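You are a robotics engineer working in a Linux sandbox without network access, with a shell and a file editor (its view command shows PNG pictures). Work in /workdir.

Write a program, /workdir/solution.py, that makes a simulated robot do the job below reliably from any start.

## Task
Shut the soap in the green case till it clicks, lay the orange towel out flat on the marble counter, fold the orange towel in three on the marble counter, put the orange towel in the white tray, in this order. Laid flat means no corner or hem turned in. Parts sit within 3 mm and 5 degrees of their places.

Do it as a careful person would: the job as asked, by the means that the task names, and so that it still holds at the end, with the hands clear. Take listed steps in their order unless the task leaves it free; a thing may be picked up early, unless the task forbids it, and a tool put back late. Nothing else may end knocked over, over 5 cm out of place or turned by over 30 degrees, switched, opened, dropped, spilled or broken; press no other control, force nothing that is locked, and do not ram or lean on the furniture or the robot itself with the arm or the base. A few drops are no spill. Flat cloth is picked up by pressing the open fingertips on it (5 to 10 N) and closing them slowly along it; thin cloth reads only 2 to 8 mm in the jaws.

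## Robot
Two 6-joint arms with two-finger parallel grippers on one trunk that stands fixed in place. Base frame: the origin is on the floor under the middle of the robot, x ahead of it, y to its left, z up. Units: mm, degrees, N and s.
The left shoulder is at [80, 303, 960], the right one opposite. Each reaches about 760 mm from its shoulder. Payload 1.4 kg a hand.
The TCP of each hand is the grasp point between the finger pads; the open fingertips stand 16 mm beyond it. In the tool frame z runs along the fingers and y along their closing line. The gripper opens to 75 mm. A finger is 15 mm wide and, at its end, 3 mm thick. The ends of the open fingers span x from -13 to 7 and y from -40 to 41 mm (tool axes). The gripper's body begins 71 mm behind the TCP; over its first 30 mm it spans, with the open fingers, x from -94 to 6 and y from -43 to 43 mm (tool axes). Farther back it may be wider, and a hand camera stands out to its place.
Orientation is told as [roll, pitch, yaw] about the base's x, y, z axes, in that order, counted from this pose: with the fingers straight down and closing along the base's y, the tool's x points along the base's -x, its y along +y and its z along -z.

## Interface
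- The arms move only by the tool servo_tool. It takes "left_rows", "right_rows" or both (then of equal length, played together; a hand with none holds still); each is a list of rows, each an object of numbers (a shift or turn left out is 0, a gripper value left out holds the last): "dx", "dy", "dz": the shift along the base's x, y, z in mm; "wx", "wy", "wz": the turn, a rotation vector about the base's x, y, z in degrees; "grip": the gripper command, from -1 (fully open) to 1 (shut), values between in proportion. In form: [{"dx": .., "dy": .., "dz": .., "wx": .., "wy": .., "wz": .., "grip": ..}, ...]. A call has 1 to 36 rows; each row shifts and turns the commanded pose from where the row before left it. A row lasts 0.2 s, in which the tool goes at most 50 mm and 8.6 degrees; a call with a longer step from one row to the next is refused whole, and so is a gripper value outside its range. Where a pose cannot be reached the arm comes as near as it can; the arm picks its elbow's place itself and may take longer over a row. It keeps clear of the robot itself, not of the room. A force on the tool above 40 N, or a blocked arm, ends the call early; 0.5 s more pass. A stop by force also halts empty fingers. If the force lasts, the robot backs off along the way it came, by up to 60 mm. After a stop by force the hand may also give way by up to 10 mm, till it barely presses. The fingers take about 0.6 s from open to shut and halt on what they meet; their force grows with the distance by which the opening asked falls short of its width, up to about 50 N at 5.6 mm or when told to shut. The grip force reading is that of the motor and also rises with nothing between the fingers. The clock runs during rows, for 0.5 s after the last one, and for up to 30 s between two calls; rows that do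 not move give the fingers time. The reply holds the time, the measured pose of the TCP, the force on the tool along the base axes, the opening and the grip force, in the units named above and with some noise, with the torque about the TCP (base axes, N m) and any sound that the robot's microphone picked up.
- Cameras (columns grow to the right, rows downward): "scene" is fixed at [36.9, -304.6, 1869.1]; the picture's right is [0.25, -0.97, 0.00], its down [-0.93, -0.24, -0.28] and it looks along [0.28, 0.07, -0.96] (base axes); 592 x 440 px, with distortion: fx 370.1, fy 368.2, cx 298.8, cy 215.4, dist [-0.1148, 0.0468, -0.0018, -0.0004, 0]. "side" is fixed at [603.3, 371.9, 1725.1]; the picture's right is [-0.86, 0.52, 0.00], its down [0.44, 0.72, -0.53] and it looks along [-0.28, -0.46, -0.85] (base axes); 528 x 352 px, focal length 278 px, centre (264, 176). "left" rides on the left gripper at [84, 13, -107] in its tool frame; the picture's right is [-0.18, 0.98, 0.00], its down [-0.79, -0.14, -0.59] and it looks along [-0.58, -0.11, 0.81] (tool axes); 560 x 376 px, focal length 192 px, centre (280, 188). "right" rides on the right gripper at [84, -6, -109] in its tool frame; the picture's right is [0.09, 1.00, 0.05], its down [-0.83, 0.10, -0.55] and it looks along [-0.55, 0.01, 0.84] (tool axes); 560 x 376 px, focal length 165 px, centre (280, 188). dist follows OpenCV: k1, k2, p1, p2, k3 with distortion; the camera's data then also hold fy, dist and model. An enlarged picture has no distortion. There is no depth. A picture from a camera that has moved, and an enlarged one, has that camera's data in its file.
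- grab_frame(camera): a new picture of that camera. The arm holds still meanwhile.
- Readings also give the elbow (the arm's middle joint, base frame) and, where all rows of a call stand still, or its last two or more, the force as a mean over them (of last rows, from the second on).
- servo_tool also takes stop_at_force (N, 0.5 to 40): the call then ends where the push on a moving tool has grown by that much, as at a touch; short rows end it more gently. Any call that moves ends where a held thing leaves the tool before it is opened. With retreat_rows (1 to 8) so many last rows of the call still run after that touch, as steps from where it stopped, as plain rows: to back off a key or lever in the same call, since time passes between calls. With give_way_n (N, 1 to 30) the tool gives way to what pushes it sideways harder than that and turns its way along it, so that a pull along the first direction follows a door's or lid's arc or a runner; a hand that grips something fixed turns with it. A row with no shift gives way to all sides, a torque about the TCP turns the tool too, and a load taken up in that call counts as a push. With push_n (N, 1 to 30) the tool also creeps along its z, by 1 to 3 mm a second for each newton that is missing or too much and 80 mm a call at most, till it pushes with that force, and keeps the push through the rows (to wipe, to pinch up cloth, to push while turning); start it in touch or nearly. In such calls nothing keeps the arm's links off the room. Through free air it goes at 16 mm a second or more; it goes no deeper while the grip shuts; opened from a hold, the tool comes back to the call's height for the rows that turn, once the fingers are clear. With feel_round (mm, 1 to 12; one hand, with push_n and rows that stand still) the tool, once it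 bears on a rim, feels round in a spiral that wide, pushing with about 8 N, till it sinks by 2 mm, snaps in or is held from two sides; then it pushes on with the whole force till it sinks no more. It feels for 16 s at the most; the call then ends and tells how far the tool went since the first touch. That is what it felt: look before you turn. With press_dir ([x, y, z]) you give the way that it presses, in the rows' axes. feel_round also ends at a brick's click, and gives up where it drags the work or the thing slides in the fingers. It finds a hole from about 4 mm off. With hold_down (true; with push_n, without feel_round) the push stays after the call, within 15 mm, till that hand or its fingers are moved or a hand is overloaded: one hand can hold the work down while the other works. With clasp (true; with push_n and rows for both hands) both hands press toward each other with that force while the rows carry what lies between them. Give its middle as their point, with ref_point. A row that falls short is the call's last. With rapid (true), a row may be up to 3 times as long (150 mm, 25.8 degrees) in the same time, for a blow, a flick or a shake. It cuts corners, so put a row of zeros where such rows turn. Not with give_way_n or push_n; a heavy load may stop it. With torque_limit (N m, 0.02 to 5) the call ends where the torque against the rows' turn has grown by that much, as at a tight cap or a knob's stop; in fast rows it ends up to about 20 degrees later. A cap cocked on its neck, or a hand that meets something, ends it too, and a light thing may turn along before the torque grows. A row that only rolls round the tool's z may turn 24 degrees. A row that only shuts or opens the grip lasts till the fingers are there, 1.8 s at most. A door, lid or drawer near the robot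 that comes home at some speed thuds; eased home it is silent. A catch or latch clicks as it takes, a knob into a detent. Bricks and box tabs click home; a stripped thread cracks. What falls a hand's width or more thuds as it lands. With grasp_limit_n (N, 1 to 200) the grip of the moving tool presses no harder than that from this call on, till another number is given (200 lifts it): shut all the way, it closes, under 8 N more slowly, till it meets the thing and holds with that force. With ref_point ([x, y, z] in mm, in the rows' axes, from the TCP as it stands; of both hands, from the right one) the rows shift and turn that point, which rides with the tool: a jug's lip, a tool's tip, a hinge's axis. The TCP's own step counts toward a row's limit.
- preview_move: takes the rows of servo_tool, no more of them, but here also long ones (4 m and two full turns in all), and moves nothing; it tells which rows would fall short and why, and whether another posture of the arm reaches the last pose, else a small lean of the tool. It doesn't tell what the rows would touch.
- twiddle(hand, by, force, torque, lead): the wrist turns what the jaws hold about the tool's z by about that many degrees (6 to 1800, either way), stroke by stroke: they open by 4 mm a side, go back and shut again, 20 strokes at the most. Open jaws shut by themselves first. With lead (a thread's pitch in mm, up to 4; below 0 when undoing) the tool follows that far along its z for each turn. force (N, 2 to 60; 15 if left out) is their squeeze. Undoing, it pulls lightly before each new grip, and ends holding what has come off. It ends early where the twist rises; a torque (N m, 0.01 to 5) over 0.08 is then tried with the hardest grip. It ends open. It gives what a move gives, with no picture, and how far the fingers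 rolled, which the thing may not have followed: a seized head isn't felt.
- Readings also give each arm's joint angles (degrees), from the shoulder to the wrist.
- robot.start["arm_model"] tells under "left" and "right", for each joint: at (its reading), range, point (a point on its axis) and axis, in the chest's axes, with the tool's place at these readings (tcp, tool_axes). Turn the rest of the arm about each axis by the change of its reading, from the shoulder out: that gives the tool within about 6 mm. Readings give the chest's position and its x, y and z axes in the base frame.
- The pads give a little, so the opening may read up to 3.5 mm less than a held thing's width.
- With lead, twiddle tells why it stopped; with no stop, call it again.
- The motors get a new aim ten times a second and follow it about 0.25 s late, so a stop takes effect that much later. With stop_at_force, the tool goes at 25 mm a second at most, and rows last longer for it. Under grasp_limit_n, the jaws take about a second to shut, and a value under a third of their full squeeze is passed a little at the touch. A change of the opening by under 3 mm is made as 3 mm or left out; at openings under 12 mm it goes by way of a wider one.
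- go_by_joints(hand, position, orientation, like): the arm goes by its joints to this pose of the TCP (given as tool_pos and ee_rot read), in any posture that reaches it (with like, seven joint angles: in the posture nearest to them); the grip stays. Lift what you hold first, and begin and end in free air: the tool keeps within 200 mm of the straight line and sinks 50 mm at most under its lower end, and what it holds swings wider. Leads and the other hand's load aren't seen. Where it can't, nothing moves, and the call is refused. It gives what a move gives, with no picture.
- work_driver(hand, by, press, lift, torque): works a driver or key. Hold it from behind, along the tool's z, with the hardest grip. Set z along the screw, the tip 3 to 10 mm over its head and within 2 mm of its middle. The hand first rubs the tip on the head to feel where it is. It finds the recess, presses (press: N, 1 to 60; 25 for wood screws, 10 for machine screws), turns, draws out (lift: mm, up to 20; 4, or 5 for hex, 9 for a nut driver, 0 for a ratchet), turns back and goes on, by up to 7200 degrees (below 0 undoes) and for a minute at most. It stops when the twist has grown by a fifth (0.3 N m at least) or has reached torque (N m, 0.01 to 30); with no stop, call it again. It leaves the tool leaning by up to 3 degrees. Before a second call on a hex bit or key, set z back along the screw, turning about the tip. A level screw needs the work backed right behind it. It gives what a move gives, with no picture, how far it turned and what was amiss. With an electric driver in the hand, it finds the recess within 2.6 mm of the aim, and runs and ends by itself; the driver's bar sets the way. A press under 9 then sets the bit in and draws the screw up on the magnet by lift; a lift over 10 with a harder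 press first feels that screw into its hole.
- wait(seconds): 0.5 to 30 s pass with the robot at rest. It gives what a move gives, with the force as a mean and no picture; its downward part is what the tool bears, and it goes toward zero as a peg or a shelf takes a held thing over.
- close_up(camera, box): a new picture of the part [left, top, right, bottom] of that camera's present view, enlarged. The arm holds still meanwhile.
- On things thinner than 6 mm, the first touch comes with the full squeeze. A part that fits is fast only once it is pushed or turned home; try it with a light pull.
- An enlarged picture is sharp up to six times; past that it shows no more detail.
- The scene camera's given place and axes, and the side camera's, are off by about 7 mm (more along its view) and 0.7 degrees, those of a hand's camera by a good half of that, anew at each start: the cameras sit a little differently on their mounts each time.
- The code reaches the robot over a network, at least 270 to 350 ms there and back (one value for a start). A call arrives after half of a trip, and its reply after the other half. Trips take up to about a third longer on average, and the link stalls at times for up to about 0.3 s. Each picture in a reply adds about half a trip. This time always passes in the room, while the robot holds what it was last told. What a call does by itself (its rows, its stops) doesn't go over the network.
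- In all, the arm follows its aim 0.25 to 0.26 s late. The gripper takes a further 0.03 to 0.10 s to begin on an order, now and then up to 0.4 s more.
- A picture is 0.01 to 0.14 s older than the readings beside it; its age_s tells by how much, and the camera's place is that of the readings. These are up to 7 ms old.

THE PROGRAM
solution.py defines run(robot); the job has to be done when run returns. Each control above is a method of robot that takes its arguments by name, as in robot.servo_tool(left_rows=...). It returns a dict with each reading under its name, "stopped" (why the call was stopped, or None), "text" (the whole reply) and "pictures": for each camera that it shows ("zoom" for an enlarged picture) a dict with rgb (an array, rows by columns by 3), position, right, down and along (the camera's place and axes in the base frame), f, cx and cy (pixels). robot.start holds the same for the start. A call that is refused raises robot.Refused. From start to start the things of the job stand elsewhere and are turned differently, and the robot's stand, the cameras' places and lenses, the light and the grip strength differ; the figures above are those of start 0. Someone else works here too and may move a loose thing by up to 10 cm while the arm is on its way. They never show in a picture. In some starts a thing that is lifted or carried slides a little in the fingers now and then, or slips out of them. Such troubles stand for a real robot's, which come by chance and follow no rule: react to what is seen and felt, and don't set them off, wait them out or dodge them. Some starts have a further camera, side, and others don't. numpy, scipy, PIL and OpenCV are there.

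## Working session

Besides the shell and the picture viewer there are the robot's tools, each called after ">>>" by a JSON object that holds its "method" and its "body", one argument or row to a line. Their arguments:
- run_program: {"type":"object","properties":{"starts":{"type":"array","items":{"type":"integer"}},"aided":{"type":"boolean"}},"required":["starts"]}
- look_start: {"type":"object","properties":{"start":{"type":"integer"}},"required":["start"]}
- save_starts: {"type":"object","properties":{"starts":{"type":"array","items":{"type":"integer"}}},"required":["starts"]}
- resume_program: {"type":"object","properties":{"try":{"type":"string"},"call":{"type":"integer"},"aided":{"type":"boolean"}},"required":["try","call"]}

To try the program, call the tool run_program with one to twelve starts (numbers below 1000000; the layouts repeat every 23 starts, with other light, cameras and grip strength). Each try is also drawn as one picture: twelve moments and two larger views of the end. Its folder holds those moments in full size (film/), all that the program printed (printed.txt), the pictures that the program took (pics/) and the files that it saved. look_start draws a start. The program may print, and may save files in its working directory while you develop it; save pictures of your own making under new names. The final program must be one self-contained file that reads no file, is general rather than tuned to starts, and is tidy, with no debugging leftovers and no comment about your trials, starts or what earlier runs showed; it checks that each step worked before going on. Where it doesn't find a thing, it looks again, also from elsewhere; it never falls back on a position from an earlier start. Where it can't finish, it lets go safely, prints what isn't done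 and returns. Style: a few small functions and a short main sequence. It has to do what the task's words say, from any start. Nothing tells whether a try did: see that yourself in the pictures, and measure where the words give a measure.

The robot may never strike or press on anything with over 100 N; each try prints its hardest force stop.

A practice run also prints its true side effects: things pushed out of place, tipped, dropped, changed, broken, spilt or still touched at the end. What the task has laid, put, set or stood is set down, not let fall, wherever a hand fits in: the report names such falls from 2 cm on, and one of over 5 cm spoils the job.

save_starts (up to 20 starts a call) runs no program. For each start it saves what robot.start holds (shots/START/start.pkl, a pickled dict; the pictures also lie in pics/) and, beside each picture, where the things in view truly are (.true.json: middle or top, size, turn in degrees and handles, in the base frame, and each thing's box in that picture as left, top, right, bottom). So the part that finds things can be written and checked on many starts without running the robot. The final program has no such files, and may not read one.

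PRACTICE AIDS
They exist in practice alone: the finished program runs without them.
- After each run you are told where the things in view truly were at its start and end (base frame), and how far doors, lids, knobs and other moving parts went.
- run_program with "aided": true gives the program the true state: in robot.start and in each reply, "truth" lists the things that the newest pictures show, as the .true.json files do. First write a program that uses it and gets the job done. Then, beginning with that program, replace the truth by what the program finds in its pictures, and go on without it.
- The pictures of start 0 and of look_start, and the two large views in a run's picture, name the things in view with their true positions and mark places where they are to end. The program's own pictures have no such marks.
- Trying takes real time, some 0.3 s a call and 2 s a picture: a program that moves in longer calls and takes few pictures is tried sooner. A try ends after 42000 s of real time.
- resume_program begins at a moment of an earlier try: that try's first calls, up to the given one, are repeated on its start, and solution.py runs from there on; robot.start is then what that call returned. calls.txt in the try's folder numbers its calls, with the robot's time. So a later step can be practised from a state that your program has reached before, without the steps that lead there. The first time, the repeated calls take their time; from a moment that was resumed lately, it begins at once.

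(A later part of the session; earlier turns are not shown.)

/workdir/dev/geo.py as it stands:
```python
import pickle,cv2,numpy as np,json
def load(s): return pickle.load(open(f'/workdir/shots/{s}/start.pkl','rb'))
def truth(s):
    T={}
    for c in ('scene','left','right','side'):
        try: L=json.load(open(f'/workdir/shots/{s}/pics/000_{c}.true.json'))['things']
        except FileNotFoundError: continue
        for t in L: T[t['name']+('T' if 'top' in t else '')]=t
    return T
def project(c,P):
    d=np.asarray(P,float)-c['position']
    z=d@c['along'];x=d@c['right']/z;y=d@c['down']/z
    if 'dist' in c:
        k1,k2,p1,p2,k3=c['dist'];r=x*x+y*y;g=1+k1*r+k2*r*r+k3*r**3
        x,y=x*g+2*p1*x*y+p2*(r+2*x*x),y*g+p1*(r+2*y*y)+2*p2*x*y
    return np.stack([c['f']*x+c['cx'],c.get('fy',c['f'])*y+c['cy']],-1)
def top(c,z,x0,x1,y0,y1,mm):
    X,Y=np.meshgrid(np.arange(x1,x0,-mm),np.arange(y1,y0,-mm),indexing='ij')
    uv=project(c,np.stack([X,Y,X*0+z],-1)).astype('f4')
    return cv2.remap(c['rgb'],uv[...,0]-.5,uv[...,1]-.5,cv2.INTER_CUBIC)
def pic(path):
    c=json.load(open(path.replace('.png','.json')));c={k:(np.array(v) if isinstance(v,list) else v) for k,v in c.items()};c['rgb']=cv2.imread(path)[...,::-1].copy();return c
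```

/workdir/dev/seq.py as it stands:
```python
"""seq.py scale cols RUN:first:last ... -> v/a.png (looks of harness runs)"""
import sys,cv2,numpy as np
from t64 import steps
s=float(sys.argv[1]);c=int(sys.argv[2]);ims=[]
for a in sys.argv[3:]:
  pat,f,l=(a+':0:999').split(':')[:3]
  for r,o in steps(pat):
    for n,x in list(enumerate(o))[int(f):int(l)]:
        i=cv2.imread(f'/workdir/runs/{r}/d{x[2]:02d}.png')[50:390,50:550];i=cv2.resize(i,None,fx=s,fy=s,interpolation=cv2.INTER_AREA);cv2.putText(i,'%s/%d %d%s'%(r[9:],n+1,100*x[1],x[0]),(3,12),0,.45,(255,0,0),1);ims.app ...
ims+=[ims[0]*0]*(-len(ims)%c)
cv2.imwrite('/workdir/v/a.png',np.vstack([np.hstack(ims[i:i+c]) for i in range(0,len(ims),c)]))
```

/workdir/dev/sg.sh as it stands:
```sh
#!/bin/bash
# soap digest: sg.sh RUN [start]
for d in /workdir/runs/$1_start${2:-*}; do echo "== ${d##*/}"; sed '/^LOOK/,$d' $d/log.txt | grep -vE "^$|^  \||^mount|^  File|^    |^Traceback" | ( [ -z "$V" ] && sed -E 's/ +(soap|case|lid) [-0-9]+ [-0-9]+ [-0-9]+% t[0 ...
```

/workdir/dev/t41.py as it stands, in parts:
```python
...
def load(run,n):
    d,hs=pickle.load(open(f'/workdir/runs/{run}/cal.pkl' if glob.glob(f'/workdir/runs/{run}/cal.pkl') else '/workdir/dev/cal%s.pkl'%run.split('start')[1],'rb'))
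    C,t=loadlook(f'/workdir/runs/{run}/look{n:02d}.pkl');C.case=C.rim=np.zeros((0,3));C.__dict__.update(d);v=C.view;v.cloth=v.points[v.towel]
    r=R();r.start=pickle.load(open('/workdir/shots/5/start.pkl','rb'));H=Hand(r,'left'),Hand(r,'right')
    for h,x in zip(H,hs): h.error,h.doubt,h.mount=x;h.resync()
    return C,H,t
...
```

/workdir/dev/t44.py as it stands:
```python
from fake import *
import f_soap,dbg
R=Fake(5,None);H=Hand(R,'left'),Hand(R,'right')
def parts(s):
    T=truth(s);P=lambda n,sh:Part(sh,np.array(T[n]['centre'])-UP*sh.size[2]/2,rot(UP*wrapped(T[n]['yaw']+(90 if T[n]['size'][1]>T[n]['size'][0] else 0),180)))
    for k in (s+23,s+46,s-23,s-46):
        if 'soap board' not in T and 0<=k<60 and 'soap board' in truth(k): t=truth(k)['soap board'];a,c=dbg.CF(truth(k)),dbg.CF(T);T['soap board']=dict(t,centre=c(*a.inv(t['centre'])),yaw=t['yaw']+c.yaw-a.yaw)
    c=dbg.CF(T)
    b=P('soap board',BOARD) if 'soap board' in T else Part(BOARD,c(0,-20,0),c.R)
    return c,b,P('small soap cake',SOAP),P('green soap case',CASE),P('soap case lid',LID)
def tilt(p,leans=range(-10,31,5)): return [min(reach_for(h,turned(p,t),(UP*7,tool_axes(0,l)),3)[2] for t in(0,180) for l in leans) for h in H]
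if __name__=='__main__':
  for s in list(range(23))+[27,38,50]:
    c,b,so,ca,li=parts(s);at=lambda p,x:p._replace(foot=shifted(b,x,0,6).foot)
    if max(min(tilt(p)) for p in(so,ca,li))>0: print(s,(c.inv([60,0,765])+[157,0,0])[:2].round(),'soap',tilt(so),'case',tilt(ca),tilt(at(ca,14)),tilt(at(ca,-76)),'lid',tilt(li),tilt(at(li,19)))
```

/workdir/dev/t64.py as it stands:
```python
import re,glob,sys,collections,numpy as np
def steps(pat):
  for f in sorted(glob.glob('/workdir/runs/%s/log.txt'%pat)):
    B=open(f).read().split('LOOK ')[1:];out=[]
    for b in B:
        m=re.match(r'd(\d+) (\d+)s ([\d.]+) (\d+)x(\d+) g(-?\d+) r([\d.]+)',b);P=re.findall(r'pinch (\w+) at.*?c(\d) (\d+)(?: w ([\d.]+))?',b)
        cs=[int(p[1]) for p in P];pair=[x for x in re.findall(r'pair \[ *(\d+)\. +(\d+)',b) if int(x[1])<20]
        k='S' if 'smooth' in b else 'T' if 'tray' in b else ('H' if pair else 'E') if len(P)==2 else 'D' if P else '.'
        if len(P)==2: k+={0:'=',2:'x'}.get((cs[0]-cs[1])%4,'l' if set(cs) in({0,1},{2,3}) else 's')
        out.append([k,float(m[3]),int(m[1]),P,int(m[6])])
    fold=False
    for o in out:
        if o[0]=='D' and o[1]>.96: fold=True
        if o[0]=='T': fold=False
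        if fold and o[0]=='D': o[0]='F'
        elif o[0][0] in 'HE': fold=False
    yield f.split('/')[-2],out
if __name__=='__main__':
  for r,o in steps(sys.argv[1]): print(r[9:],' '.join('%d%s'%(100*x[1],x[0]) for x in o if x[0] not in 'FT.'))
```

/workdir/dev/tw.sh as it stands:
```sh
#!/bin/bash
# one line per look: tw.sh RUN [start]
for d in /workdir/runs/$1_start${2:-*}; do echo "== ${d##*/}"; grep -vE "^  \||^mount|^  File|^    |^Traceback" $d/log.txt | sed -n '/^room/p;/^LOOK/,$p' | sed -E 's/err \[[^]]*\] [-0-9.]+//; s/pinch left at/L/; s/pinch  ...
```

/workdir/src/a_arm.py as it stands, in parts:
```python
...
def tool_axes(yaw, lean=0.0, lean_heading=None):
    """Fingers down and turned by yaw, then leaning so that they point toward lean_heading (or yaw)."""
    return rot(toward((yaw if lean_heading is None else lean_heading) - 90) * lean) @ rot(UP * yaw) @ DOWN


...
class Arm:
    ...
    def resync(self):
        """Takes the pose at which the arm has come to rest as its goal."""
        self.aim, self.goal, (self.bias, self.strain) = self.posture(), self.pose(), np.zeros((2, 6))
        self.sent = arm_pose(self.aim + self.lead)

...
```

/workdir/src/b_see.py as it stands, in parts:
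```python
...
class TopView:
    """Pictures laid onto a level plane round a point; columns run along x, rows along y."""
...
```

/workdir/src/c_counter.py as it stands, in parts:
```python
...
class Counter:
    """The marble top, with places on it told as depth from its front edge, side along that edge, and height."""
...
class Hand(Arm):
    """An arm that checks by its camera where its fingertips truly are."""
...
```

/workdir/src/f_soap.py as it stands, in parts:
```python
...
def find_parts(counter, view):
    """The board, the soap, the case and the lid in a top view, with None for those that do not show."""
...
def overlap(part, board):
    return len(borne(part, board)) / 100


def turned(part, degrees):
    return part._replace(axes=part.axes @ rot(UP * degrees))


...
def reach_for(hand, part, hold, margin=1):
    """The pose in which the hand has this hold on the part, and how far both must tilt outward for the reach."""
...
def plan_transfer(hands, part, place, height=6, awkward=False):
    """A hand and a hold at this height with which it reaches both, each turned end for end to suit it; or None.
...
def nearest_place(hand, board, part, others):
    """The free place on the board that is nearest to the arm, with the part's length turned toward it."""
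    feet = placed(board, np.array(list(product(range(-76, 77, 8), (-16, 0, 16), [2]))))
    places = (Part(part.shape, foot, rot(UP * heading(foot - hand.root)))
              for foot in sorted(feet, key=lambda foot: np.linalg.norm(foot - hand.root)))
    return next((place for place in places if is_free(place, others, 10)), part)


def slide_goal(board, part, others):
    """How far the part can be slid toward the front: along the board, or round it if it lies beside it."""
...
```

```bash
cd /workdir; dev/sg.sh 085 132 | cut -c1-400; sed -n '1,/^LOOK/p' runs/085_start132/log.txt | cut -c1-200 | head -30; CO=1 W=250 dev/tw.sh 085 133 | sed -n '2p;8,40p'; cd dev;  python seq.py 0.36 7 085_start133:5:30
```

```text
== 085_start132
room 93 -137 232 robot [-483.9 39.4 -765 ] 

mount [-4.9 -1.5  9.6] touch 2.8 -0.39
mount [ 0.2 -4.   4.4] touch 3.0 -0.17
room 93.0 -137.0 232.0 robot [-483.9   39.4 -765. ]
  | part 0.044
  | part 0.029
  | part 0.054
  | part 0.052

LOOK d2 46s 0.36 218x161 g33 r0.65 0.35 [[136, -332, -2], [233, -448, -3], [302, -483, 10], [17, -484, -1]]
room 82 -148 240 robot [-286.3 -34.4 -765 ] 
d24 491s 0.99 238x383 g26 r0.05 0.96 [[-11 -335 -1] [-27 53 -4] [209 59 0] [162 -289 -1]] pair [393 6] pair [383 1] ns L [5 19] y-9 l0 c1 47 w 5.2 ns R [12 -318] y19 l0 c0 29 w 6.4 
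d25 564s 0.98 237x380 g19 r0.05 0.95 [[-28 -323 -15] [-14 52 -1] [222 45 1] [170 -330 -1]] smooth 27 R [183 -307] y-1 l5 c3 27 | [-4.6 1 11.6] 27 slid [-20.8 0.1 10.1] 
d26 589s 1.00 240x387 g12 r0.05 0.99 [[-6 -339 -1] [-16 44 -1] [224 45 1] [204 -335 -1]] smooth 8 R [201 -13] y34 l10 c2 63 | [5.2 3.9 11.8] 8 slid [-1.6 21.2 36.9] 
d27 618s 0.99 240x385 g11 r0.05 0.98 [[-6 -339 -1] [-16 43 -1] [223 41 1] [204 -335 -1]] smooth 10 R [200 -14] y34 l10 c2 61 | [0.3 -1.1 11.3] 10 slid [11.8 34 48.9] 
d28 652s 0.98 239x380 g10 r0.06 0.96 [[-6 -339 -1] [-14 43 -1] [217 36 0] [204 -335 -1]] smooth 15 R [195 -17] y34 l10 c2 58 | [7 5.8 11.8] 15 slid [-8.5 6.5 18 ] 
d29 681s 0.99 242x381 g11 r0.05 0.98 [[-6 -339 -1] [-13 43 -1] [228 36 0] [204 -335 -1]] ns R [11 8] y-8 l0 c1 43 w 7 stopped: ["right hand out of reach approached as far as the arm can: row 20 (row 20: the arm would meet the robot's body; short by 4
d30 712s 0.76 234x300 g29 r0.36 0.75 [[-7 -340 -1] [-29 -182 25] [123 4 -1] [205 -336 -1]] 
d31 712s 0.76 234x300 g29 r0.36 0.75 [[-7 -340 -1] [-29 -182 25] [123 4 -1] [205 -336 -1]] R [133 -43] y-74 l0 c2 48 w 7 
d32 761s 0.60 155x363 g37 r0.19 0.6 [[189 -392 2] [60 -112 -1] [96 56 22] [82 -228 -1]] L [106 12] y-90 l0 c2 46 w 8.4 R [191 -371] y-100 l0 c0 21 w 4.3 
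d33 827s 0.60 160x371 g43 r0.13 0.6 [[214 -431 20] [49 -100 -1] [224 33 29] [55 -279 5]] pair [373 2] pair [356 52] L [88 -117] y-13 l5 c1 41 w 0 
d34 858s 0.61 162x370 g41 r0.14 0.6 [[210 -430 20] [50 -79 -1] [225 34 26] [53 -281 5]] pair [387 1] pair [359 49] L [90 -99] y-2 l0 c1 43 w 4.9 R [209 -413] y94 l0 c0 18 w 7.8 
d35 931s 0.96 235x379 g5 r0.11 0.94 [[-20 -314 -34] [-13 64 1] [217 66 1] [195 -329 -1]] smooth 36 R [174 -288] y2 l5 c3 47 | [-3.2 0.1 11.7] 36 slid [-17 1.5 9.7] 
d36 955s 1.02 244x388 g3 r0.06 1 [[-6 -332 -1] [-20 56 2] [217 67 1] [233 -327 -1]] smooth 14 L [196 4] y-35 l10 c2 67 | [5.7 -3.1 9.3] 14 slid [-8.1 -0.1 6.6] 
d37 983s 1.02 244x389 g3 r0.05 0.99 [[-6 -332 -1] [-17 56 2] [226 67 1] [233 -327 -1]] ns R [10 30] y-9 l0 c1 39 w 8.4 stopped: ["right hand out of reach approached as far as the arm can: row 20 (row 20: the arm would meet the robot's body; short by 
d38 1015s 0.77 237x300 g29 r0.37 0.75 [[-10 -326 -1] [-30 -168 29] [114 22 1] [233 -326 -1]] 
d39 1015s 0.77 237x300 g29 r0.37 0.75 [[-10 -326 -1] [-30 -168 29] [114 22 1] [233 -326 -1]] pair [366 21] R [125 -26] y-72 l0 c2 49 w 4.3 
d40 1060s 0.38 123x342 g36 r0.39 0.39 [[226 -305 0] [84 -173 5] [85 66 4] [68 -241 17]] pair [394 3] L [97 20] y-80 l0 c2 48 w 7.8 R [195 -303] y-30 l0 c0 32 w 4.3 
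d41 1141s 0.62 168x371 g37 r0.14 0.62 [[253 -413 11] [44 -83 -1] [242 56 6] [56 -280 8]] pair [389 0] pair [382 52] L [82 -102] y-13 l0 c1 43 w 5.2 R [239 -398] y97 l0 c0 21 w 4.3 
d42 1212s 0.94 232x376 g21 r0.14 0.92 [[-10 -327 -3] [-29 54 -5] [212 59 1] [168 -303 -1]] smooth 30 R [180 -291] y1 l5 c3 17 | [2.4 0.7 9.7] 30 slid [-16.1 0.7 11.2] 
d43 1238s 1.01 241x386 g21 r0.06 0.98 [[0 -345 -1] [-30 42 -4] [212 61 1] [202 -307 -1]] smooth 19 R [191 -3] y35 l15 c2 69 | [1.4 2.8 11] 19 slid [-2.7 3 10.2] 
d44 1266s 1.02 243x389 g21 r0.05 0.99 [[-1 -339 -1] [-8 53 3] [236 63 1] [203 -307 -1]] pair [389 1] pair [395 3] ns L [25 19] y-47 l0 c1 47 w 5.5 ns R [23 -325] y37 l0 c0 28 w 4.1 stopped: ["left hand out of reach approached as far as the arm can: r
d45 1333s 0.98 234x388 g9 r0.09 0.96 [[-19 -332 -28] [-23 53 -1] [209 51 -1] [206 -341 -1]] smooth 31 R [179 -305] y-1 l5 c3 46 | [0.5 0.8 9.6] 31 slid [-18.5 1.9 9.4] 
d46 1359s 1.02 243x390 g4 r0.05 1 [[-2 -347 -1] [-29 37 -2] [210 54 -1] [238 -338 -1]] smooth 21 R [189 -11] y35 l10 c2 69 | [-0.8 -1.1 8.3] 21 slid [0.1 7.3 21.2] 
d47 1388s 1.03 244x391 g3 r0.05 1 [[-2 -347 -1] [-16 43 5] [226 53 -1] [238 -338 -1]] ns R [10 17] y-9 l0 c1 38 w 4.3 stopped: ["right hand out of reach approached as far as the arm can: row 20 (row 20: the arm would meet the robot's body; short by 8
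d48 1421s 0.77 235x304 g29 r0.36 0.76 [[-10 -335 -1] [-31 -171 34] [118 14 -1] [234 -336 -1]] a_arm.Failed: the towel does not stay folded 
```

View /workdir/v/a.png

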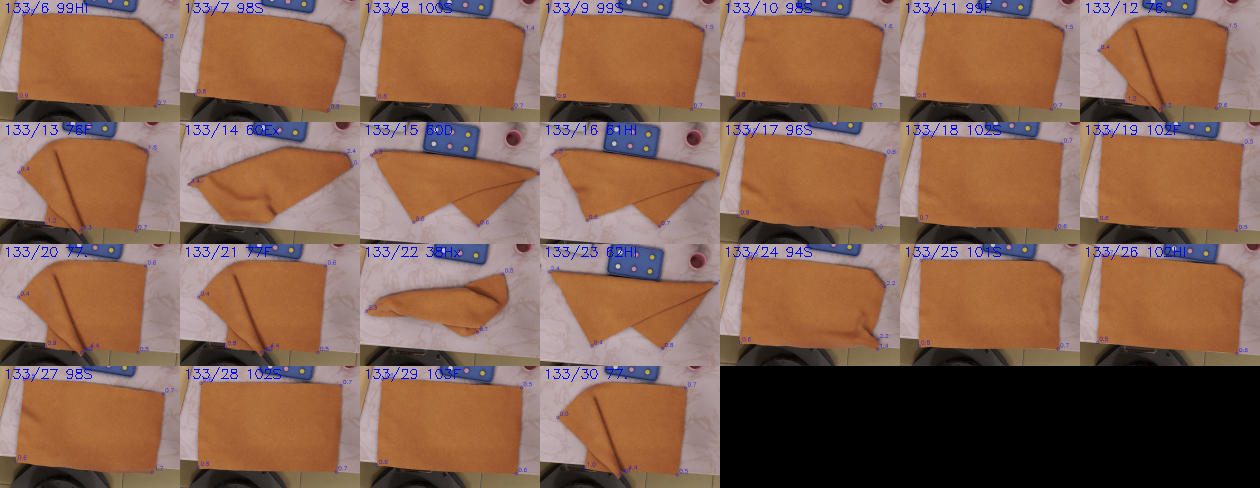

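```bash
cd /workdir; for s in 137 135; do W=150 dev/tw.sh 085 $s; done; dev/sg.sh 085 137 | cut -c1-260; grep -h pleat runs/085*/log.txt | tr -d '\n'; cd dev;  python seq.py 0.3 9 085_start137; cat t60.py | head -30
```

```text
== 085_start137
room 6 -224 232 robot [-414 -49.6 -765 ] 
d39 436s 0.33 206x149 g22 r0.43 0.32 R [88 -528] y30 l0 c3 37 w 6.7 
d40 485s 0.47 136x329 g43 r0.23 0.46 L [102 -43] y-67 l25 c3 35 w 5.3 R [97 -379] y-71 l0 c1 33 w 5.1 
d41 557s 0.62 174x366 g48 r0.09 0.6 pair [360 49] pair [361 9] tow [100 -59 0] R [225 -67] y51 l30 c3 32 w 4.6 
d42 592s 0.63 170x373 g49 r0.11 0.62 pair [357 52] pair [353 14] ns R [37 -314] y8 l0 c2 38 w 0 
d43 617s 0.63 171x366 g54 r0.11 0.61 pair [347 8] tow [100 -59 0] R [141 -29] y78 l25 c3 34 w 2.5 
d44 650s 0.64 171x371 g54 r0.10 0.62 pair [353 12] ns R [32 -306] y10 l0 c2 39 w 4.4 
d45 693s 0.41 108x353 g23 r0.53 0.41 pair [405 11] L [92 -36] y-57 l20 c2 37 w 4.6 R [113 -382] y-91 l0 c0 17 w 4.6 
d46 754s 0.47 127x387 g31 r0.49 0.47 pair [345 17] tow [100 -59 0] R [107 -197] y3 l0 c1 31 w 5.3 
d47 785s 0.45 123x384 g27 r0.28 0.45 R [113 -380] y79 l0 c0 35 w 7.6 
d48 831s 0.41 123x329 g29 r0.80 0.41 L [99 -61] y-59 l25 c0 35 w 6.4 R [198 -399] y-92 l0 c2 25 w 6.4 
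d49 902s 0.62 182x348 g54 r0.20 0.61 pair [387 28] R [57 -375] y9 l0 c1 39 w 5.1 
d50 947s 0.37 142x286 g51 r0.52 0.37 L [106 -55] y-58 l30 c1 31 w 4.4 R [90 -358] y-118 l0 c3 88 w 8.5 
d51 1010s 0.47 133x338 g33 r0.24 0.45 pair [363 3] tow [100 -59 0] R [191 -74] y82 l35 c1 32 w 4.6 
d52 1042s 0.44 125x329 g20 r0.17 0.43 R [140 -360] y32 l0 c3 37 w 12.2 
d53 1085s 0.40 145x257 g31 r0.49 0.4 R [51 -281] y83 l0 c1 24 w 4.6 
d54 1134s 0.43 129x339 g34 r0.27 0.43 pair [357 31] L [70 -64] y-81 l25 c2 42 w 7.6 R [100 -396] y-113 l0 c0 36 w 4.6 
d55 1204s 0.61 168x358 g34 r0.16 0.59 pair [389 25] pair [377 1] pair [377 6] L [101 -122] y-24 l35 c1 40 w 8.1 R [229 -428] y-75 l25 c0 35 w 4.4 
d56 1266s 0.41 120x353 g40 r0.54 0.4 R [118 -271] y23 l0 c3 32 w 5.8 
d57 1314s 0.43 124x340 g25 r0.45 0.43 pair [361 12] pair [397 5] L [96 -46] y-78 l25 c3 31 w 4.6 R [120 -361] y21 l0 c2 38 w 4.6 
d58 1368s 0.68 210x315 g56 r0.50 0.66 pair [374 1] L [20 -68] y-55 l15 c3 32 w 7.4 ns R [5 -386] y-4 l0 c2 42 w 6.2 
d59 1433s 0.74 209x328 g25 r0.52 0.72 R [181 -381] y100 l0 c1 31 w 4.4 
d60 1474s 0.49 145x337 g44 r0.45 0.48 pair [383 4] L [114 -52] y-58 l30 c1 30 w 4.8 R [97 -381] y29 l0 c0 38 w 4.6 
d61 1527s 0.77 195x364 g10 r0.24 0.73 smooth 67 R [135 -81] y24 l25 c2 71 | [-2.9 -2.9 9.9] 67 slid [3.9 6.6 13.4] 
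d62 1557s 0.84 210x371 g19 r0.17 0.8 smooth 30 ns R [172 -361] y-8 l10 c3 32 | [2 -0.3 10.1] 30 slid [-11.8 5.7 12.5] 
d63 1581s 0.85 211x374 g13 r0.15 0.82 smooth -8 ns R [48 -214] y13 l5 c0 193 | [-2.3 0.3 8.3] 8 slid [16.1 -0.1 5.8] 
d64 1602s 0.86 213x376 g11 r0.13 0.83 pair [385 0] pair [390 2] ns L [59 -46] y-80 l20 c1 32 w 6 ns R [39 -379] y-122 l0 c0 37 w 4.6 
d65 1664s 0.90 218x385 g6 r0.09 0.88 smooth 38 R [164 -72] y23 l25 c2 56 | [-2.1 -1.1 8.6] 38 slid [1.3 7 11.6] 
d66 1691s 0.95 230x390 g8 r0.11 0.92 smooth 23 R [179 -361] y-8 l10 c3 53 | [3.7 0.4 10.4] 23 slid [-13 6.8 11.6] 
d67 1715s 0.97 233x395 g5 r0.14 0.93 smooth 7 R [195 -215] y8 l15 c3 196 | [-8.6 -2.7 8.2] 7 slid [-6.5 0.4 8.6] 
d68 1736s 0.97 233x395 g5 r0.14 0.93 ns R [17 -33] y-11 l0 c1 33 w 5.8 
d69 1763s 0.77 240x300 g17 r0.46 0.76 R [124 -91] y21 l0 c2 24 w 2.5 
d70 1794s 0.73 246x276 g9 r0.48 0.7 pleat 0.015 ns R [12 -381] y-1 l0 c0 44 w 6 
d71 1820s 0.40 236x159 g26 r0.62 0.41 R [83 -295] y-49 l1 c3 25 w 4.4 
d72 1849s 0.38 250x139 g3 r0.11 0.37 pleat 0.013 tray [176.4 242.6 25 ] -10.5 0.033 R [44 -196] y80 l0 c1 63 w 10.8 tray [176.4 242.6 25 ] -10.5 0.032
d73 1890s 0.39 261x137 g12 r0.17 0.37 ns L [65 -79] y-94 l25 c1 62 w 11 tray [176.2 240.1 25 ] -10.5 0.023 
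d74 1930s 0.39 256x140 g13 r0.18 0.37 

== 085_start135
room -5 -235 255 robot [-225.4 -45.3 -765 ] 
d21 193s 0.40 223x174 g39 r0.59 0.38 ns R [40 -540] y6 l0 c3 27 w 5.6 (right hand): the held thing left the tool 
d22 245s 0.27 127x208 g20 r0.28 0.26 ns R [93 -534] y64 l0 c1 74 w 8.1 
d23 295s 0.42 134x313 g28 r0.20 0.4 pair [327 40] pair [343 39] pair [338 9] L [85 -50] y-103 l0 c1 72 w 8.4 R [94 -331] y-114 l0 c3 95 w 7.8 
d24 364s 0.43 111x364 g17 r0.22 0.43 R [94 -402] y-31 l0 c0 19 w 7.4 
d25 408s 0.44 116x372 g13 r0.54 0.42 pair [365 30] R [97 -352] y61 l0 c1 26 w 4.7 
d26 459s 0.54 194x299 g60 r0.37 0.53 pair [329 16] pair [377 6] L [88 -54] y-63 l0 c1 20 w 8.1 R [22 -371] y43 l0 c0 45 w 6.5 
d27 530s 0.51 154x343 g29 r0.54 0.51 R [166 -323] y7 l0 c3 36 w 5.9 
d28 581s 0.53 134x369 g20 r0.24 0.5 pair [365 0] L [87 -37] y-52 l0 c3 30 w 5 R [64 -359] y29 l0 c2 11 w 6.2 
d29 653s 0.98 238x380 g5 r0.11 0.93 ns R [24 -64] y-13 l0 c3 21 w 4 stopped: ["right hand out of reach approached as far as the arm can: row 2 (row 2:
d30 680s 0.56 230x277 g39 r0.46 0.74 stopped: ["right hand out of reach approached as far as the arm can: row 1 (row 1: the arm would meet the robot's
d31 704s 0.81 242x312 g23 r0.34 0.77 R [202 -81] y11 l1 c0 20 w 3.7 
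d32 735s 0.71 256x259 g16 r0.27 0.67 R [258 -175] y-34 l1 c0 97 w 7.4 
d33 765s 0.73 259x265 g15 r0.22 0.7 pleat 0.017 ns R [13 -368] y22 l0 c2 32 w 4 
d34 798s 0.44 267x161 g29 r0.32 0.42 R [95 -311] y-55 l0 c1 25 w 4 
d35 827s 0.39 261x137 g14 r0.17 0.37 pleat 0.015 tray [181.4 291.9 25 ] -5.5 0.034 L [89 -179] y-111 l10 c3 67 w 12.7 tray [181.4 291.9 25 ] -5.5 0.02
d36 874s 0.38 241x145 g12 r0.18 0.34 

== 085_start137
room 6 -224 232 robot [-414 -49.6 -765 ] L [163 63] yaw -26 lean 25 | [1.5 -1.4 10.3] 37 slid R [126 62] yaw 36 lean 29 | [3.9 3.5 10.1] 13 slid 
take 10 left -30 w 55.9 free 
take 2 left -15 w 35 free cake [-1.3 0.6 6 ] 0 0 seen [-0.5 -0.2 -0.3] L [245 52] yaw 55 lean 32 | [-7.2 3.2 9.7] 39 slid cake [-0.3 1 6 ] 0 0 seen [-0.7 -0.2 -0.5] 
take 37 left -30 w 56.8 free cake [-1 -0.3 6 ] 0 0 seen [-0.7 -0.2 -0.4] 
take 8 left -30 w 55.4 down lid [-0 -0 51] 0 0 down lid [-1.9 -0.6 25 ] -1 0 down lid [-2.8 -1 19 ] 0 1 squeezed lid [-3.2 -0 16 ] 0 4 pushed lid [0.3 -0.9 14 ] 0 0 18 {'heard': 'snap'} lid [-0 -0 13] 0 0 

  pleat 0.014  pleat 0.012  pleat 0.017  pleat 0.013  pleat 0.017  pleat 0.015  pleat 0.016  pleat 0.014  pleat 0.015  pleat 0.013import sys,glob,pickle,json; sys.path[:0]=['/workdir/dev','/workdir/src']
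from f_soap import *
out=[]
for s in map(int,sorted(__import__('os').listdir('../shots'),key=int)):
    st=pickle.load(open(f'../shots/{s}/start.pkl','rb'));T={t['name']:t for t in json.load(open(f'../shots/{s}/pics/000_scene.true.json'))['things']}
    v=TopView([500,0,765],(420,1000),3).add(st['pictures']['scene']);o,yaw=front_edge(v);be=v.seen&((v.points-o)@toward(yaw)>0)
    b,r,y=shades(v.rgb,be);t=T.get('orange towel');bd=T.get('soap board')
    if not t or not bd: continue
    m=(np.linalg.norm((v.points-t['centre'])[...,:2],axis=-1)<110)&(r+y>.45);m=grown(m,-2)
    mb=grown((np.linalg.norm((v.points-bd['centre'])[...,:2],axis=-1)<130)&(r+y>.15)&(r>-.05),-2)
    if m.sum()<50 or mb.sum()<10: continue
    out.append((s,*np.percentile(r[m],[10,50]),*np.percentile(y[m],[10,50]),*np.percentile((r+y)[m],[10,50]),*np.percentile(r[mb],[50,90]),*np.percentile((r+y)[mb],[50,90])))
o=np.array(out);np.set_printoptions(precision=2,suppress=True,linewidth=150)
print('s r10 r50 y10 y50 w10 w50 | board r50 r90 w50 w90',len(o))
for k in (1,5): print(o[np.argsort(o[:,k])[:6]])
print(o[np.argsort(-o[:,-1])[:6]]);print(o[np.argsort(-o[:,-3])[:4]]);print(np.sort(o[:,-1]/o[:,6])[-6:])
```

View /workdir/v/a.png

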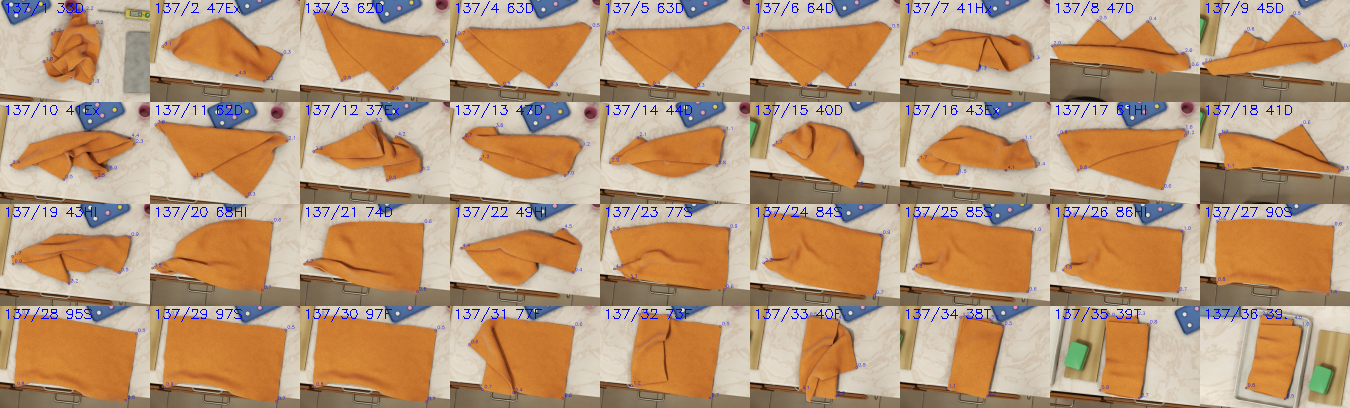

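```bash
cd /workdir; for s in 133 135; do grep -E "^(left|right) hand out|^right_joint|^right_tool_pos|^right_ee|^right_elbow" runs/085_start$s/short.txt | sed -E 's/out of reach, approached as far as the arm can//' | cut -c1-210 | tr '\n' ' ' | sed 's/right_tool_pos/\n/g' | head -8; echo; done; grep -l "fetch\|shut_soap" dev/*.py; cat dev/fake.py | head -70
```

```text
: [276.7, -146.2, 809.0] right_ee_rot: [53.3, -1.6, -7.6] right_joint angles: [3.8, 20.1, 0.0, 148.1, -4.4, 38.5, 18.5] right_elbow: [170.0, -293.0, 1207.9] right hand : row 20 (row 20: the arm would meet the robot's body; short by 4.0 mm and 1.0 degrees) 
: [270.4, -129.9, 810.1] right_ee_rot: [53.0, -0.5, -9.2] right_joint angles: [7.9, 18.8, 0.0, 151.2, -11.6, 40.4, 26.9] right_elbow: [164.0, -285.9, 1210.0] right hand : row 20 (row 20: the arm would meet the robot's body; short by 7.0 mm and 2.0 degrees) left hand : row 1 (row 1: the arm can't take that pose from this posture; short by 0.0 mm and 3.0 degrees) 
: [292.7, -306.7, 781.2] right_ee_rot: [-0.7, -2.4, 40.3] right_joint angles: [4.1, 15.9, 0.0, 137.0, 24.7, 89.2, -36.2] right_elbow: [152.1, -293.0, 1214.1] 
: [272.5, -140.1, 807.8] right_ee_rot: [52.7, -0.6, -8.6] right_joint angles: [5.5, 19.6, 0.0, 149.6, -7.4, 39.7, 22.4] right_elbow: [168.0, -290.2, 1209.0] right hand : row 20 (row 20: the arm would meet the robot's body; short by 8.0 mm and 2.0 degrees) 

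: [212.3, -266.5, 856.8] right_ee_rot: [44.2, 21.3, -16.1] right_joint angles: [-26.7, 18.1, 0.0, 136.2, 55.6, 50.4, -12.9] right_elbow: [150.8, -345.9, 1210.9] right hand : row 2 (row 2: the arm would meet the robot's body; short by 8.0 mm and 7.0 degrees) 
: [212.3, -266.5, 856.8] right_ee_rot: [44.2, 21.3, -16.1] right_joint angles: [-26.7, 18.1, 0.0, 136.2, 55.6, 50.4, -12.9] right_elbow: [150.8, -345.9, 1210.9] right hand : row 1 (row 1: the arm would meet the robot's body; short by 25.0 mm and 0.0 degrees) 
: [212.3, -266.5, 856.7] right_ee_rot: [44.2, 21.3, -16.0] right_joint angles: [-26.7, 18.1, 0.0, 136.2, 55.6, 50.4, -12.9] right_elbow: [150.8, -345.9, 1210.9] right hand : row 1 (row 1: the arm would meet the robot's body; short by 29.0 mm and 1.0 degrees) 
dev/harness.py
dev/t48.py
import sys,glob,time; sys.path[:0]=['/workdir/dev','/workdir/src']
import hooks;hooks.DBG=lambda w,*a:(a[0] if w in('tries','rounds') else print(*a) if w=='say' and V else None)
V=0
from g_main import *
from geo import load,truth,pic
np.set_printoptions(suppress=True,precision=1)
class Fake:
    def __init__(s,n,c): s.start=load(n);s.c=c;s.r=dict(s.start,stopped=None,text='');s.n=0
    def grab_frame(s,camera): return {'pictures':{camera:s.c if camera=='scene' else s.start['pictures'][camera]}}
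    def close_up(s,camera,box): return {'pictures':{'zoom':s.grab_frame(camera)['pictures'][camera]}}
    def servo_tool(s,**k):
        s.r=dict(s.r)
        for h in('left','right'):
            for r in k.get(h+'_rows',[]):
                s.r[h+'_tool_pos']=np.add(s.r[h+'_tool_pos'],[r.get('d'+a,0) for a in 'xyz']);s.n+=1
                s.r[h+'_ee_rot']=(Rotation.from_rotvec([r.get('w'+a,0) for a in 'xyz'],degrees=True)*Rotation.from_euler('xyz',s.r[h+'_ee_rot'],degrees=True)).as_euler('xyz',degrees=True)
                if 'grip' in r: s.r[h+'_gripper_width']=max(8,37.5*(1-r['grip']))
        return s.r
def scenes():
    out={}
    for f in sorted(glob.glob('/workdir/runs/*_start*/pics/00[2-4]_scene.png')):
        if int(f[14:17])>=14 and int(f[14:17]) not in(30,31,32,33,34,35,49,50): out[int(f.split('start')[1].split('/')[0])]=f
    return {s:pic(f) for s,f in out.items()}
def make(s,c):
    R=Fake(s,c);H=Hand(R,'left'),Hand(R,'right');return Counter(R,H),H
if __name__=='__main__':
  for s,c in scenes().items():
    T=truth(s);C,H=make(s,c);m,y=find_tray(C);tr=T['white trayT']
    sh=Oblong(C.at(125,C.middle-10),C.yaw,245,135,5);p=plan_stack(H,sh,m,y);q=p or plan_stack(H,sh,C.at(130,C.end-85),C.yaw);r=p or plan_stack(H,sh._replace(middle=C.at(130,C.end-85)),m,y)
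    print(s,(m-tr['top']).round(),round(y-tr['yaw']),round(C.far),*[x and (x.hand.side[0],x.lean,round(x.turn)) for x in ((p,) if p else (q,r))],end=' | ')
  hooks.DBG=None;C.look();print(open_further(C,H,[],True),put_down(C,H))
```

View /workdir/runs/085_start132/d01.png

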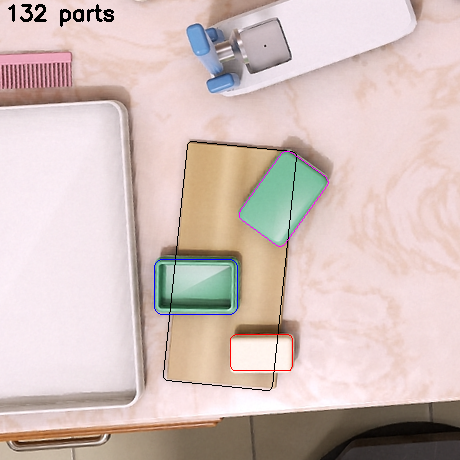

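```bash
cd /workdir/dev; cat t48.py; cat geo.py | head -30; ls ../shots | wc -l
```

```text
from t44 import *
import pickle,collections,sys
from multiprocessing import Pool
posts=pickle.load(open('posts.pkl','rb'));F=f_soap
LAY={l:parts(l) for l in range(23)};CF={s:dbg.CF(truth(s)) for s in range(60)}
def sim(a):
    l,s=a;c0,*ps=LAY[l];c=CF[s]
    b,so,ca,li=[Part(p.shape,c(*c0.inv(p.foot)),c.R@c0.R.T@p.axes) for p in ps];W={SOAP:so,CASE:ca,LID:li};log=[]
    for h in H: h.post=np.array([c(*q) for q in posts[l][s%len(posts[l])]])
    def put(part,new):
        if part.shape is CASE and covers(W[CASE],W[SOAP].foot,0): W[SOAP]=raised(new,4)._replace(shape=SOAP)
        W[part.shape]=new._replace(shape=part.shape)
    N={SOAP:'s',CASE:'c',LID:'l'}
    F.look_for_soap=lambda *a:(b,W[SOAP],W[CASE],W[LID])
    def mv(C,plan,lift): log.append('MK'[abs(plan.hold[1][0,1])>.1 and 1 or 0]+N[plan.part.shape]+str(reach_for(plan.hand,plan.part,plan.hold,3)[2]));put(plan.part,plan.place)
    def sl(C,h,board,part,top,goal): log.append('S'+N[part.shape]);put(part,part._replace(foot=np.r_[goal[:2],part.foot[2]]))
    def ps_(C,plan): log.append('in%d'%reach_for(plan.hand,plan.part,plan.hold,3)[2]);W[SOAP]=raised(W[CASE],4)._replace(shape=SOAP);return True
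    def pl(C,plan): log.append('on%d'%reach_for(plan.hand,plan.part,plan.hold,3)[2]);return True
    F.move_part,F.slide_part,F.put_soap_in,F.put_lid_on,F.lies_inside=mv,sl,ps_,pl,lambda *a:True
    try: F.shut_soap(None,H)
    except Failed as e: log.append('FAIL')
    return l,s,' '.join(log)
if __name__=='__main__':
    far=[s for s in CF if CF[s].inv([60,0,765])[0]<-450]
    R_=Pool(4).map(sim,[(s%23,s) for s in range(60)]+[(l,s) for l in range(23) for s in far])
    print('; '.join(f'{s}:{x}' for l,s,x in R_[:60] if x!='in0 on0'))
    print(len(R_)-60,[(l,s,x[:40]) for l,s,x in R_[60:] if 'FAIL' in x]);print(collections.Counter(w for *_,x in R_[60:] for w in x.split()))
import pickle,cv2,numpy as np,json
def load(s): return pickle.load(open(f'/workdir/shots/{s}/start.pkl','rb'))
def truth(s):
    T={}
    for c in ('scene','left','right','side'):
        try: L=json.load(open(f'/workdir/shots/{s}/pics/000_{c}.true.json'))['things']
        except FileNotFoundError: continue
        for t in L: T[t['name']+('T' if 'top' in t else '')]=t
    return T
def project(c,P):
    d=np.asarray(P,float)-c['position']
    z=d@c['along'];x=d@c['right']/z;y=d@c['down']/z
    if 'dist' in c:
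        k1,k2,p1,p2,k3=c['dist'];r=x*x+y*y;g=1+k1*r+k2*r*r+k3*r**3
        x,y=x*g+2*p1*x*y+p2*(r+2*x*x),y*g+p1*(r+2*y*y)+2*p2*x*y
    return np.stack([c['f']*x+c['cx'],c.get('fy',c['f'])*y+c['cy']],-1)
def top(c,z,x0,x1,y0,y1,mm):
    X,Y=np.meshgrid(np.arange(x1,x0,-mm),np.arange(y1,y0,-mm),indexing='ij')
    uv=project(c,np.stack([X,Y,X*0+z],-1)).astype('f4')
    return cv2.remap(c['rgb'],uv[...,0]-.5,uv[...,1]-.5,cv2.INTER_CUBIC)
def pic(path):
    c=json.load(open(path.replace('.png','.json')));c={k:(np.array(v) if isinstance(v,list) else v) for k,v in c.items()};c['rgb']=cv2.imread(path)[...,::-1].copy();return c
60
```

```bash
cd /workdir/dev; cat t44.py | head -20; cat > t94.py <<'E'
import sys,pickle; sys.path[:0]=['/workdir/dev','/workdir/src']
import hooks;hooks.DBG=lambda w,*a:(a[0] if w in('tries','rounds') else None)
from g_main import *
np.set_printoptions(suppress=True,precision=1)
class R: pass
def loadparts(run,n):
    d,hs=pickle.load(open(f'/workdir/runs/{run}/cal.pkl','rb'));C=Counter.__new__(Counter);C.__dict__.update(d)
    rgb,o,*_=pickle.load(open(f'/workdir/runs/{run}/parts{n:02d}.pkl','rb'));v=TopView(o+[230,230,0],230,1.);v.rgb=rgb.astype('f4');v.seen[:]=1;v.eye=C.chart.eye
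    r=R();r.start=pickle.load(open('/workdir/shots/5/start.pkl','rb'));H=Hand(r,'left'),Hand(r,'right')
    for h,x in zip(H,hs): h.error,h.doubt,h.mount=x;h.resync()
    return C,H,find_parts(C,v)
if __name__=='__main__':
    C,H,(b,s,c,l)=loadparts('085_start132',1);print(H[0].error,overlap(c,b))
    print(plan_transfer(H,s,c,14))
    for p,ht in((c,4),(s,12)):
        o=[q for q in(s,c,l) if q is not p];pl=nearest_place(H[0],b,p,o);g=slide_goal(b,p,o)
        print(p.foot,pl.foot,g,[x and x.flaw for x in (plan_transfer(H,p,pl,ht,a) for a in(False,True))])
        for skew in(0,-20,20): print([[min(reach_for(H[0],turned(e,t),(UP*(ht+abs(lean)/12),tool_axes(skew,lean)),3)[2] for t in(0,180)) for e in(p,pl)] for lean in range(-10,31,10)])
E
python t94.py
```

```text
from fake import *
import f_soap,dbg
R=Fake(5,None);H=Hand(R,'left'),Hand(R,'right')
def parts(s):
    T=truth(s);P=lambda n,sh:Part(sh,np.array(T[n]['centre'])-UP*sh.size[2]/2,rot(UP*wrapped(T[n]['yaw']+(90 if T[n]['size'][1]>T[n]['size'][0] else 0),180)))
    for k in (s+23,s+46,s-23,s-46):
        if 'soap board' not in T and 0<=k<60 and 'soap board' in truth(k): t=truth(k)['soap board'];a,c=dbg.CF(truth(k)),dbg.CF(T);T['soap board']=dict(t,centre=c(*a.inv(t['centre'])),yaw=t['yaw']+c.yaw-a.yaw)
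    c=dbg.CF(T)
    b=P('soap board',BOARD) if 'soap board' in T else Part(BOARD,c(0,-20,0),c.R)
    return c,b,P('small soap cake',SOAP),P('green soap case',CASE),P('soap case lid',LID)
def tilt(p,leans=range(-10,31,5)): return [min(reach_for(h,turned(p,t),(UP*7,tool_axes(0,l)),3)[2] for t in(0,180) for l in leans) for h in H]
if __name__=='__main__':
  for s in list(range(23))+[27,38,50]:
    c,b,so,ca,li=parts(s);at=lambda p,x:p._replace(foot=shifted(b,x,0,6).foot)
    if max(min(tilt(p)) for p in(so,ca,li))>0: print(s,(c.inv([60,0,765])+[157,0,0])[:2].round(),'soap',tilt(so),'case',tilt(ca),tilt(at(ca,14)),tilt(at(ca,-76)),'lid',tilt(li),tilt(at(li,19)))
[ 0.1  0.   0.2  1.4  3.   0.5 -2.2 -2.8  2.7] 0.77
None
[606.9 186.8 771. ] [606.9 186.8 771. ] [594.7 180.1 771. ] [None, 21.0]
[[9, 9], [9, 9], [12, 12], [9, 9], [9, 9]]
[[9, 9], [12, 12], [12, 12], [9, 9], [9, 9]]
[[15, 15], [15, 15], [12, 12], [6, 6], [3, 3]]
[541.  121.2 771. ] [541.  121.2 771. ] [554.6 151.9 771. ] [0.0, 0.0]
[[0, 0], [0, 0], [3, 3], [0, 0], [0, 0]]
[[3, 3], [3, 3], [3, 3], [3, 3], [3, 3]]
[[15, 15], [9, 9], [3, 3], [0, 0], [0, 0]]
```

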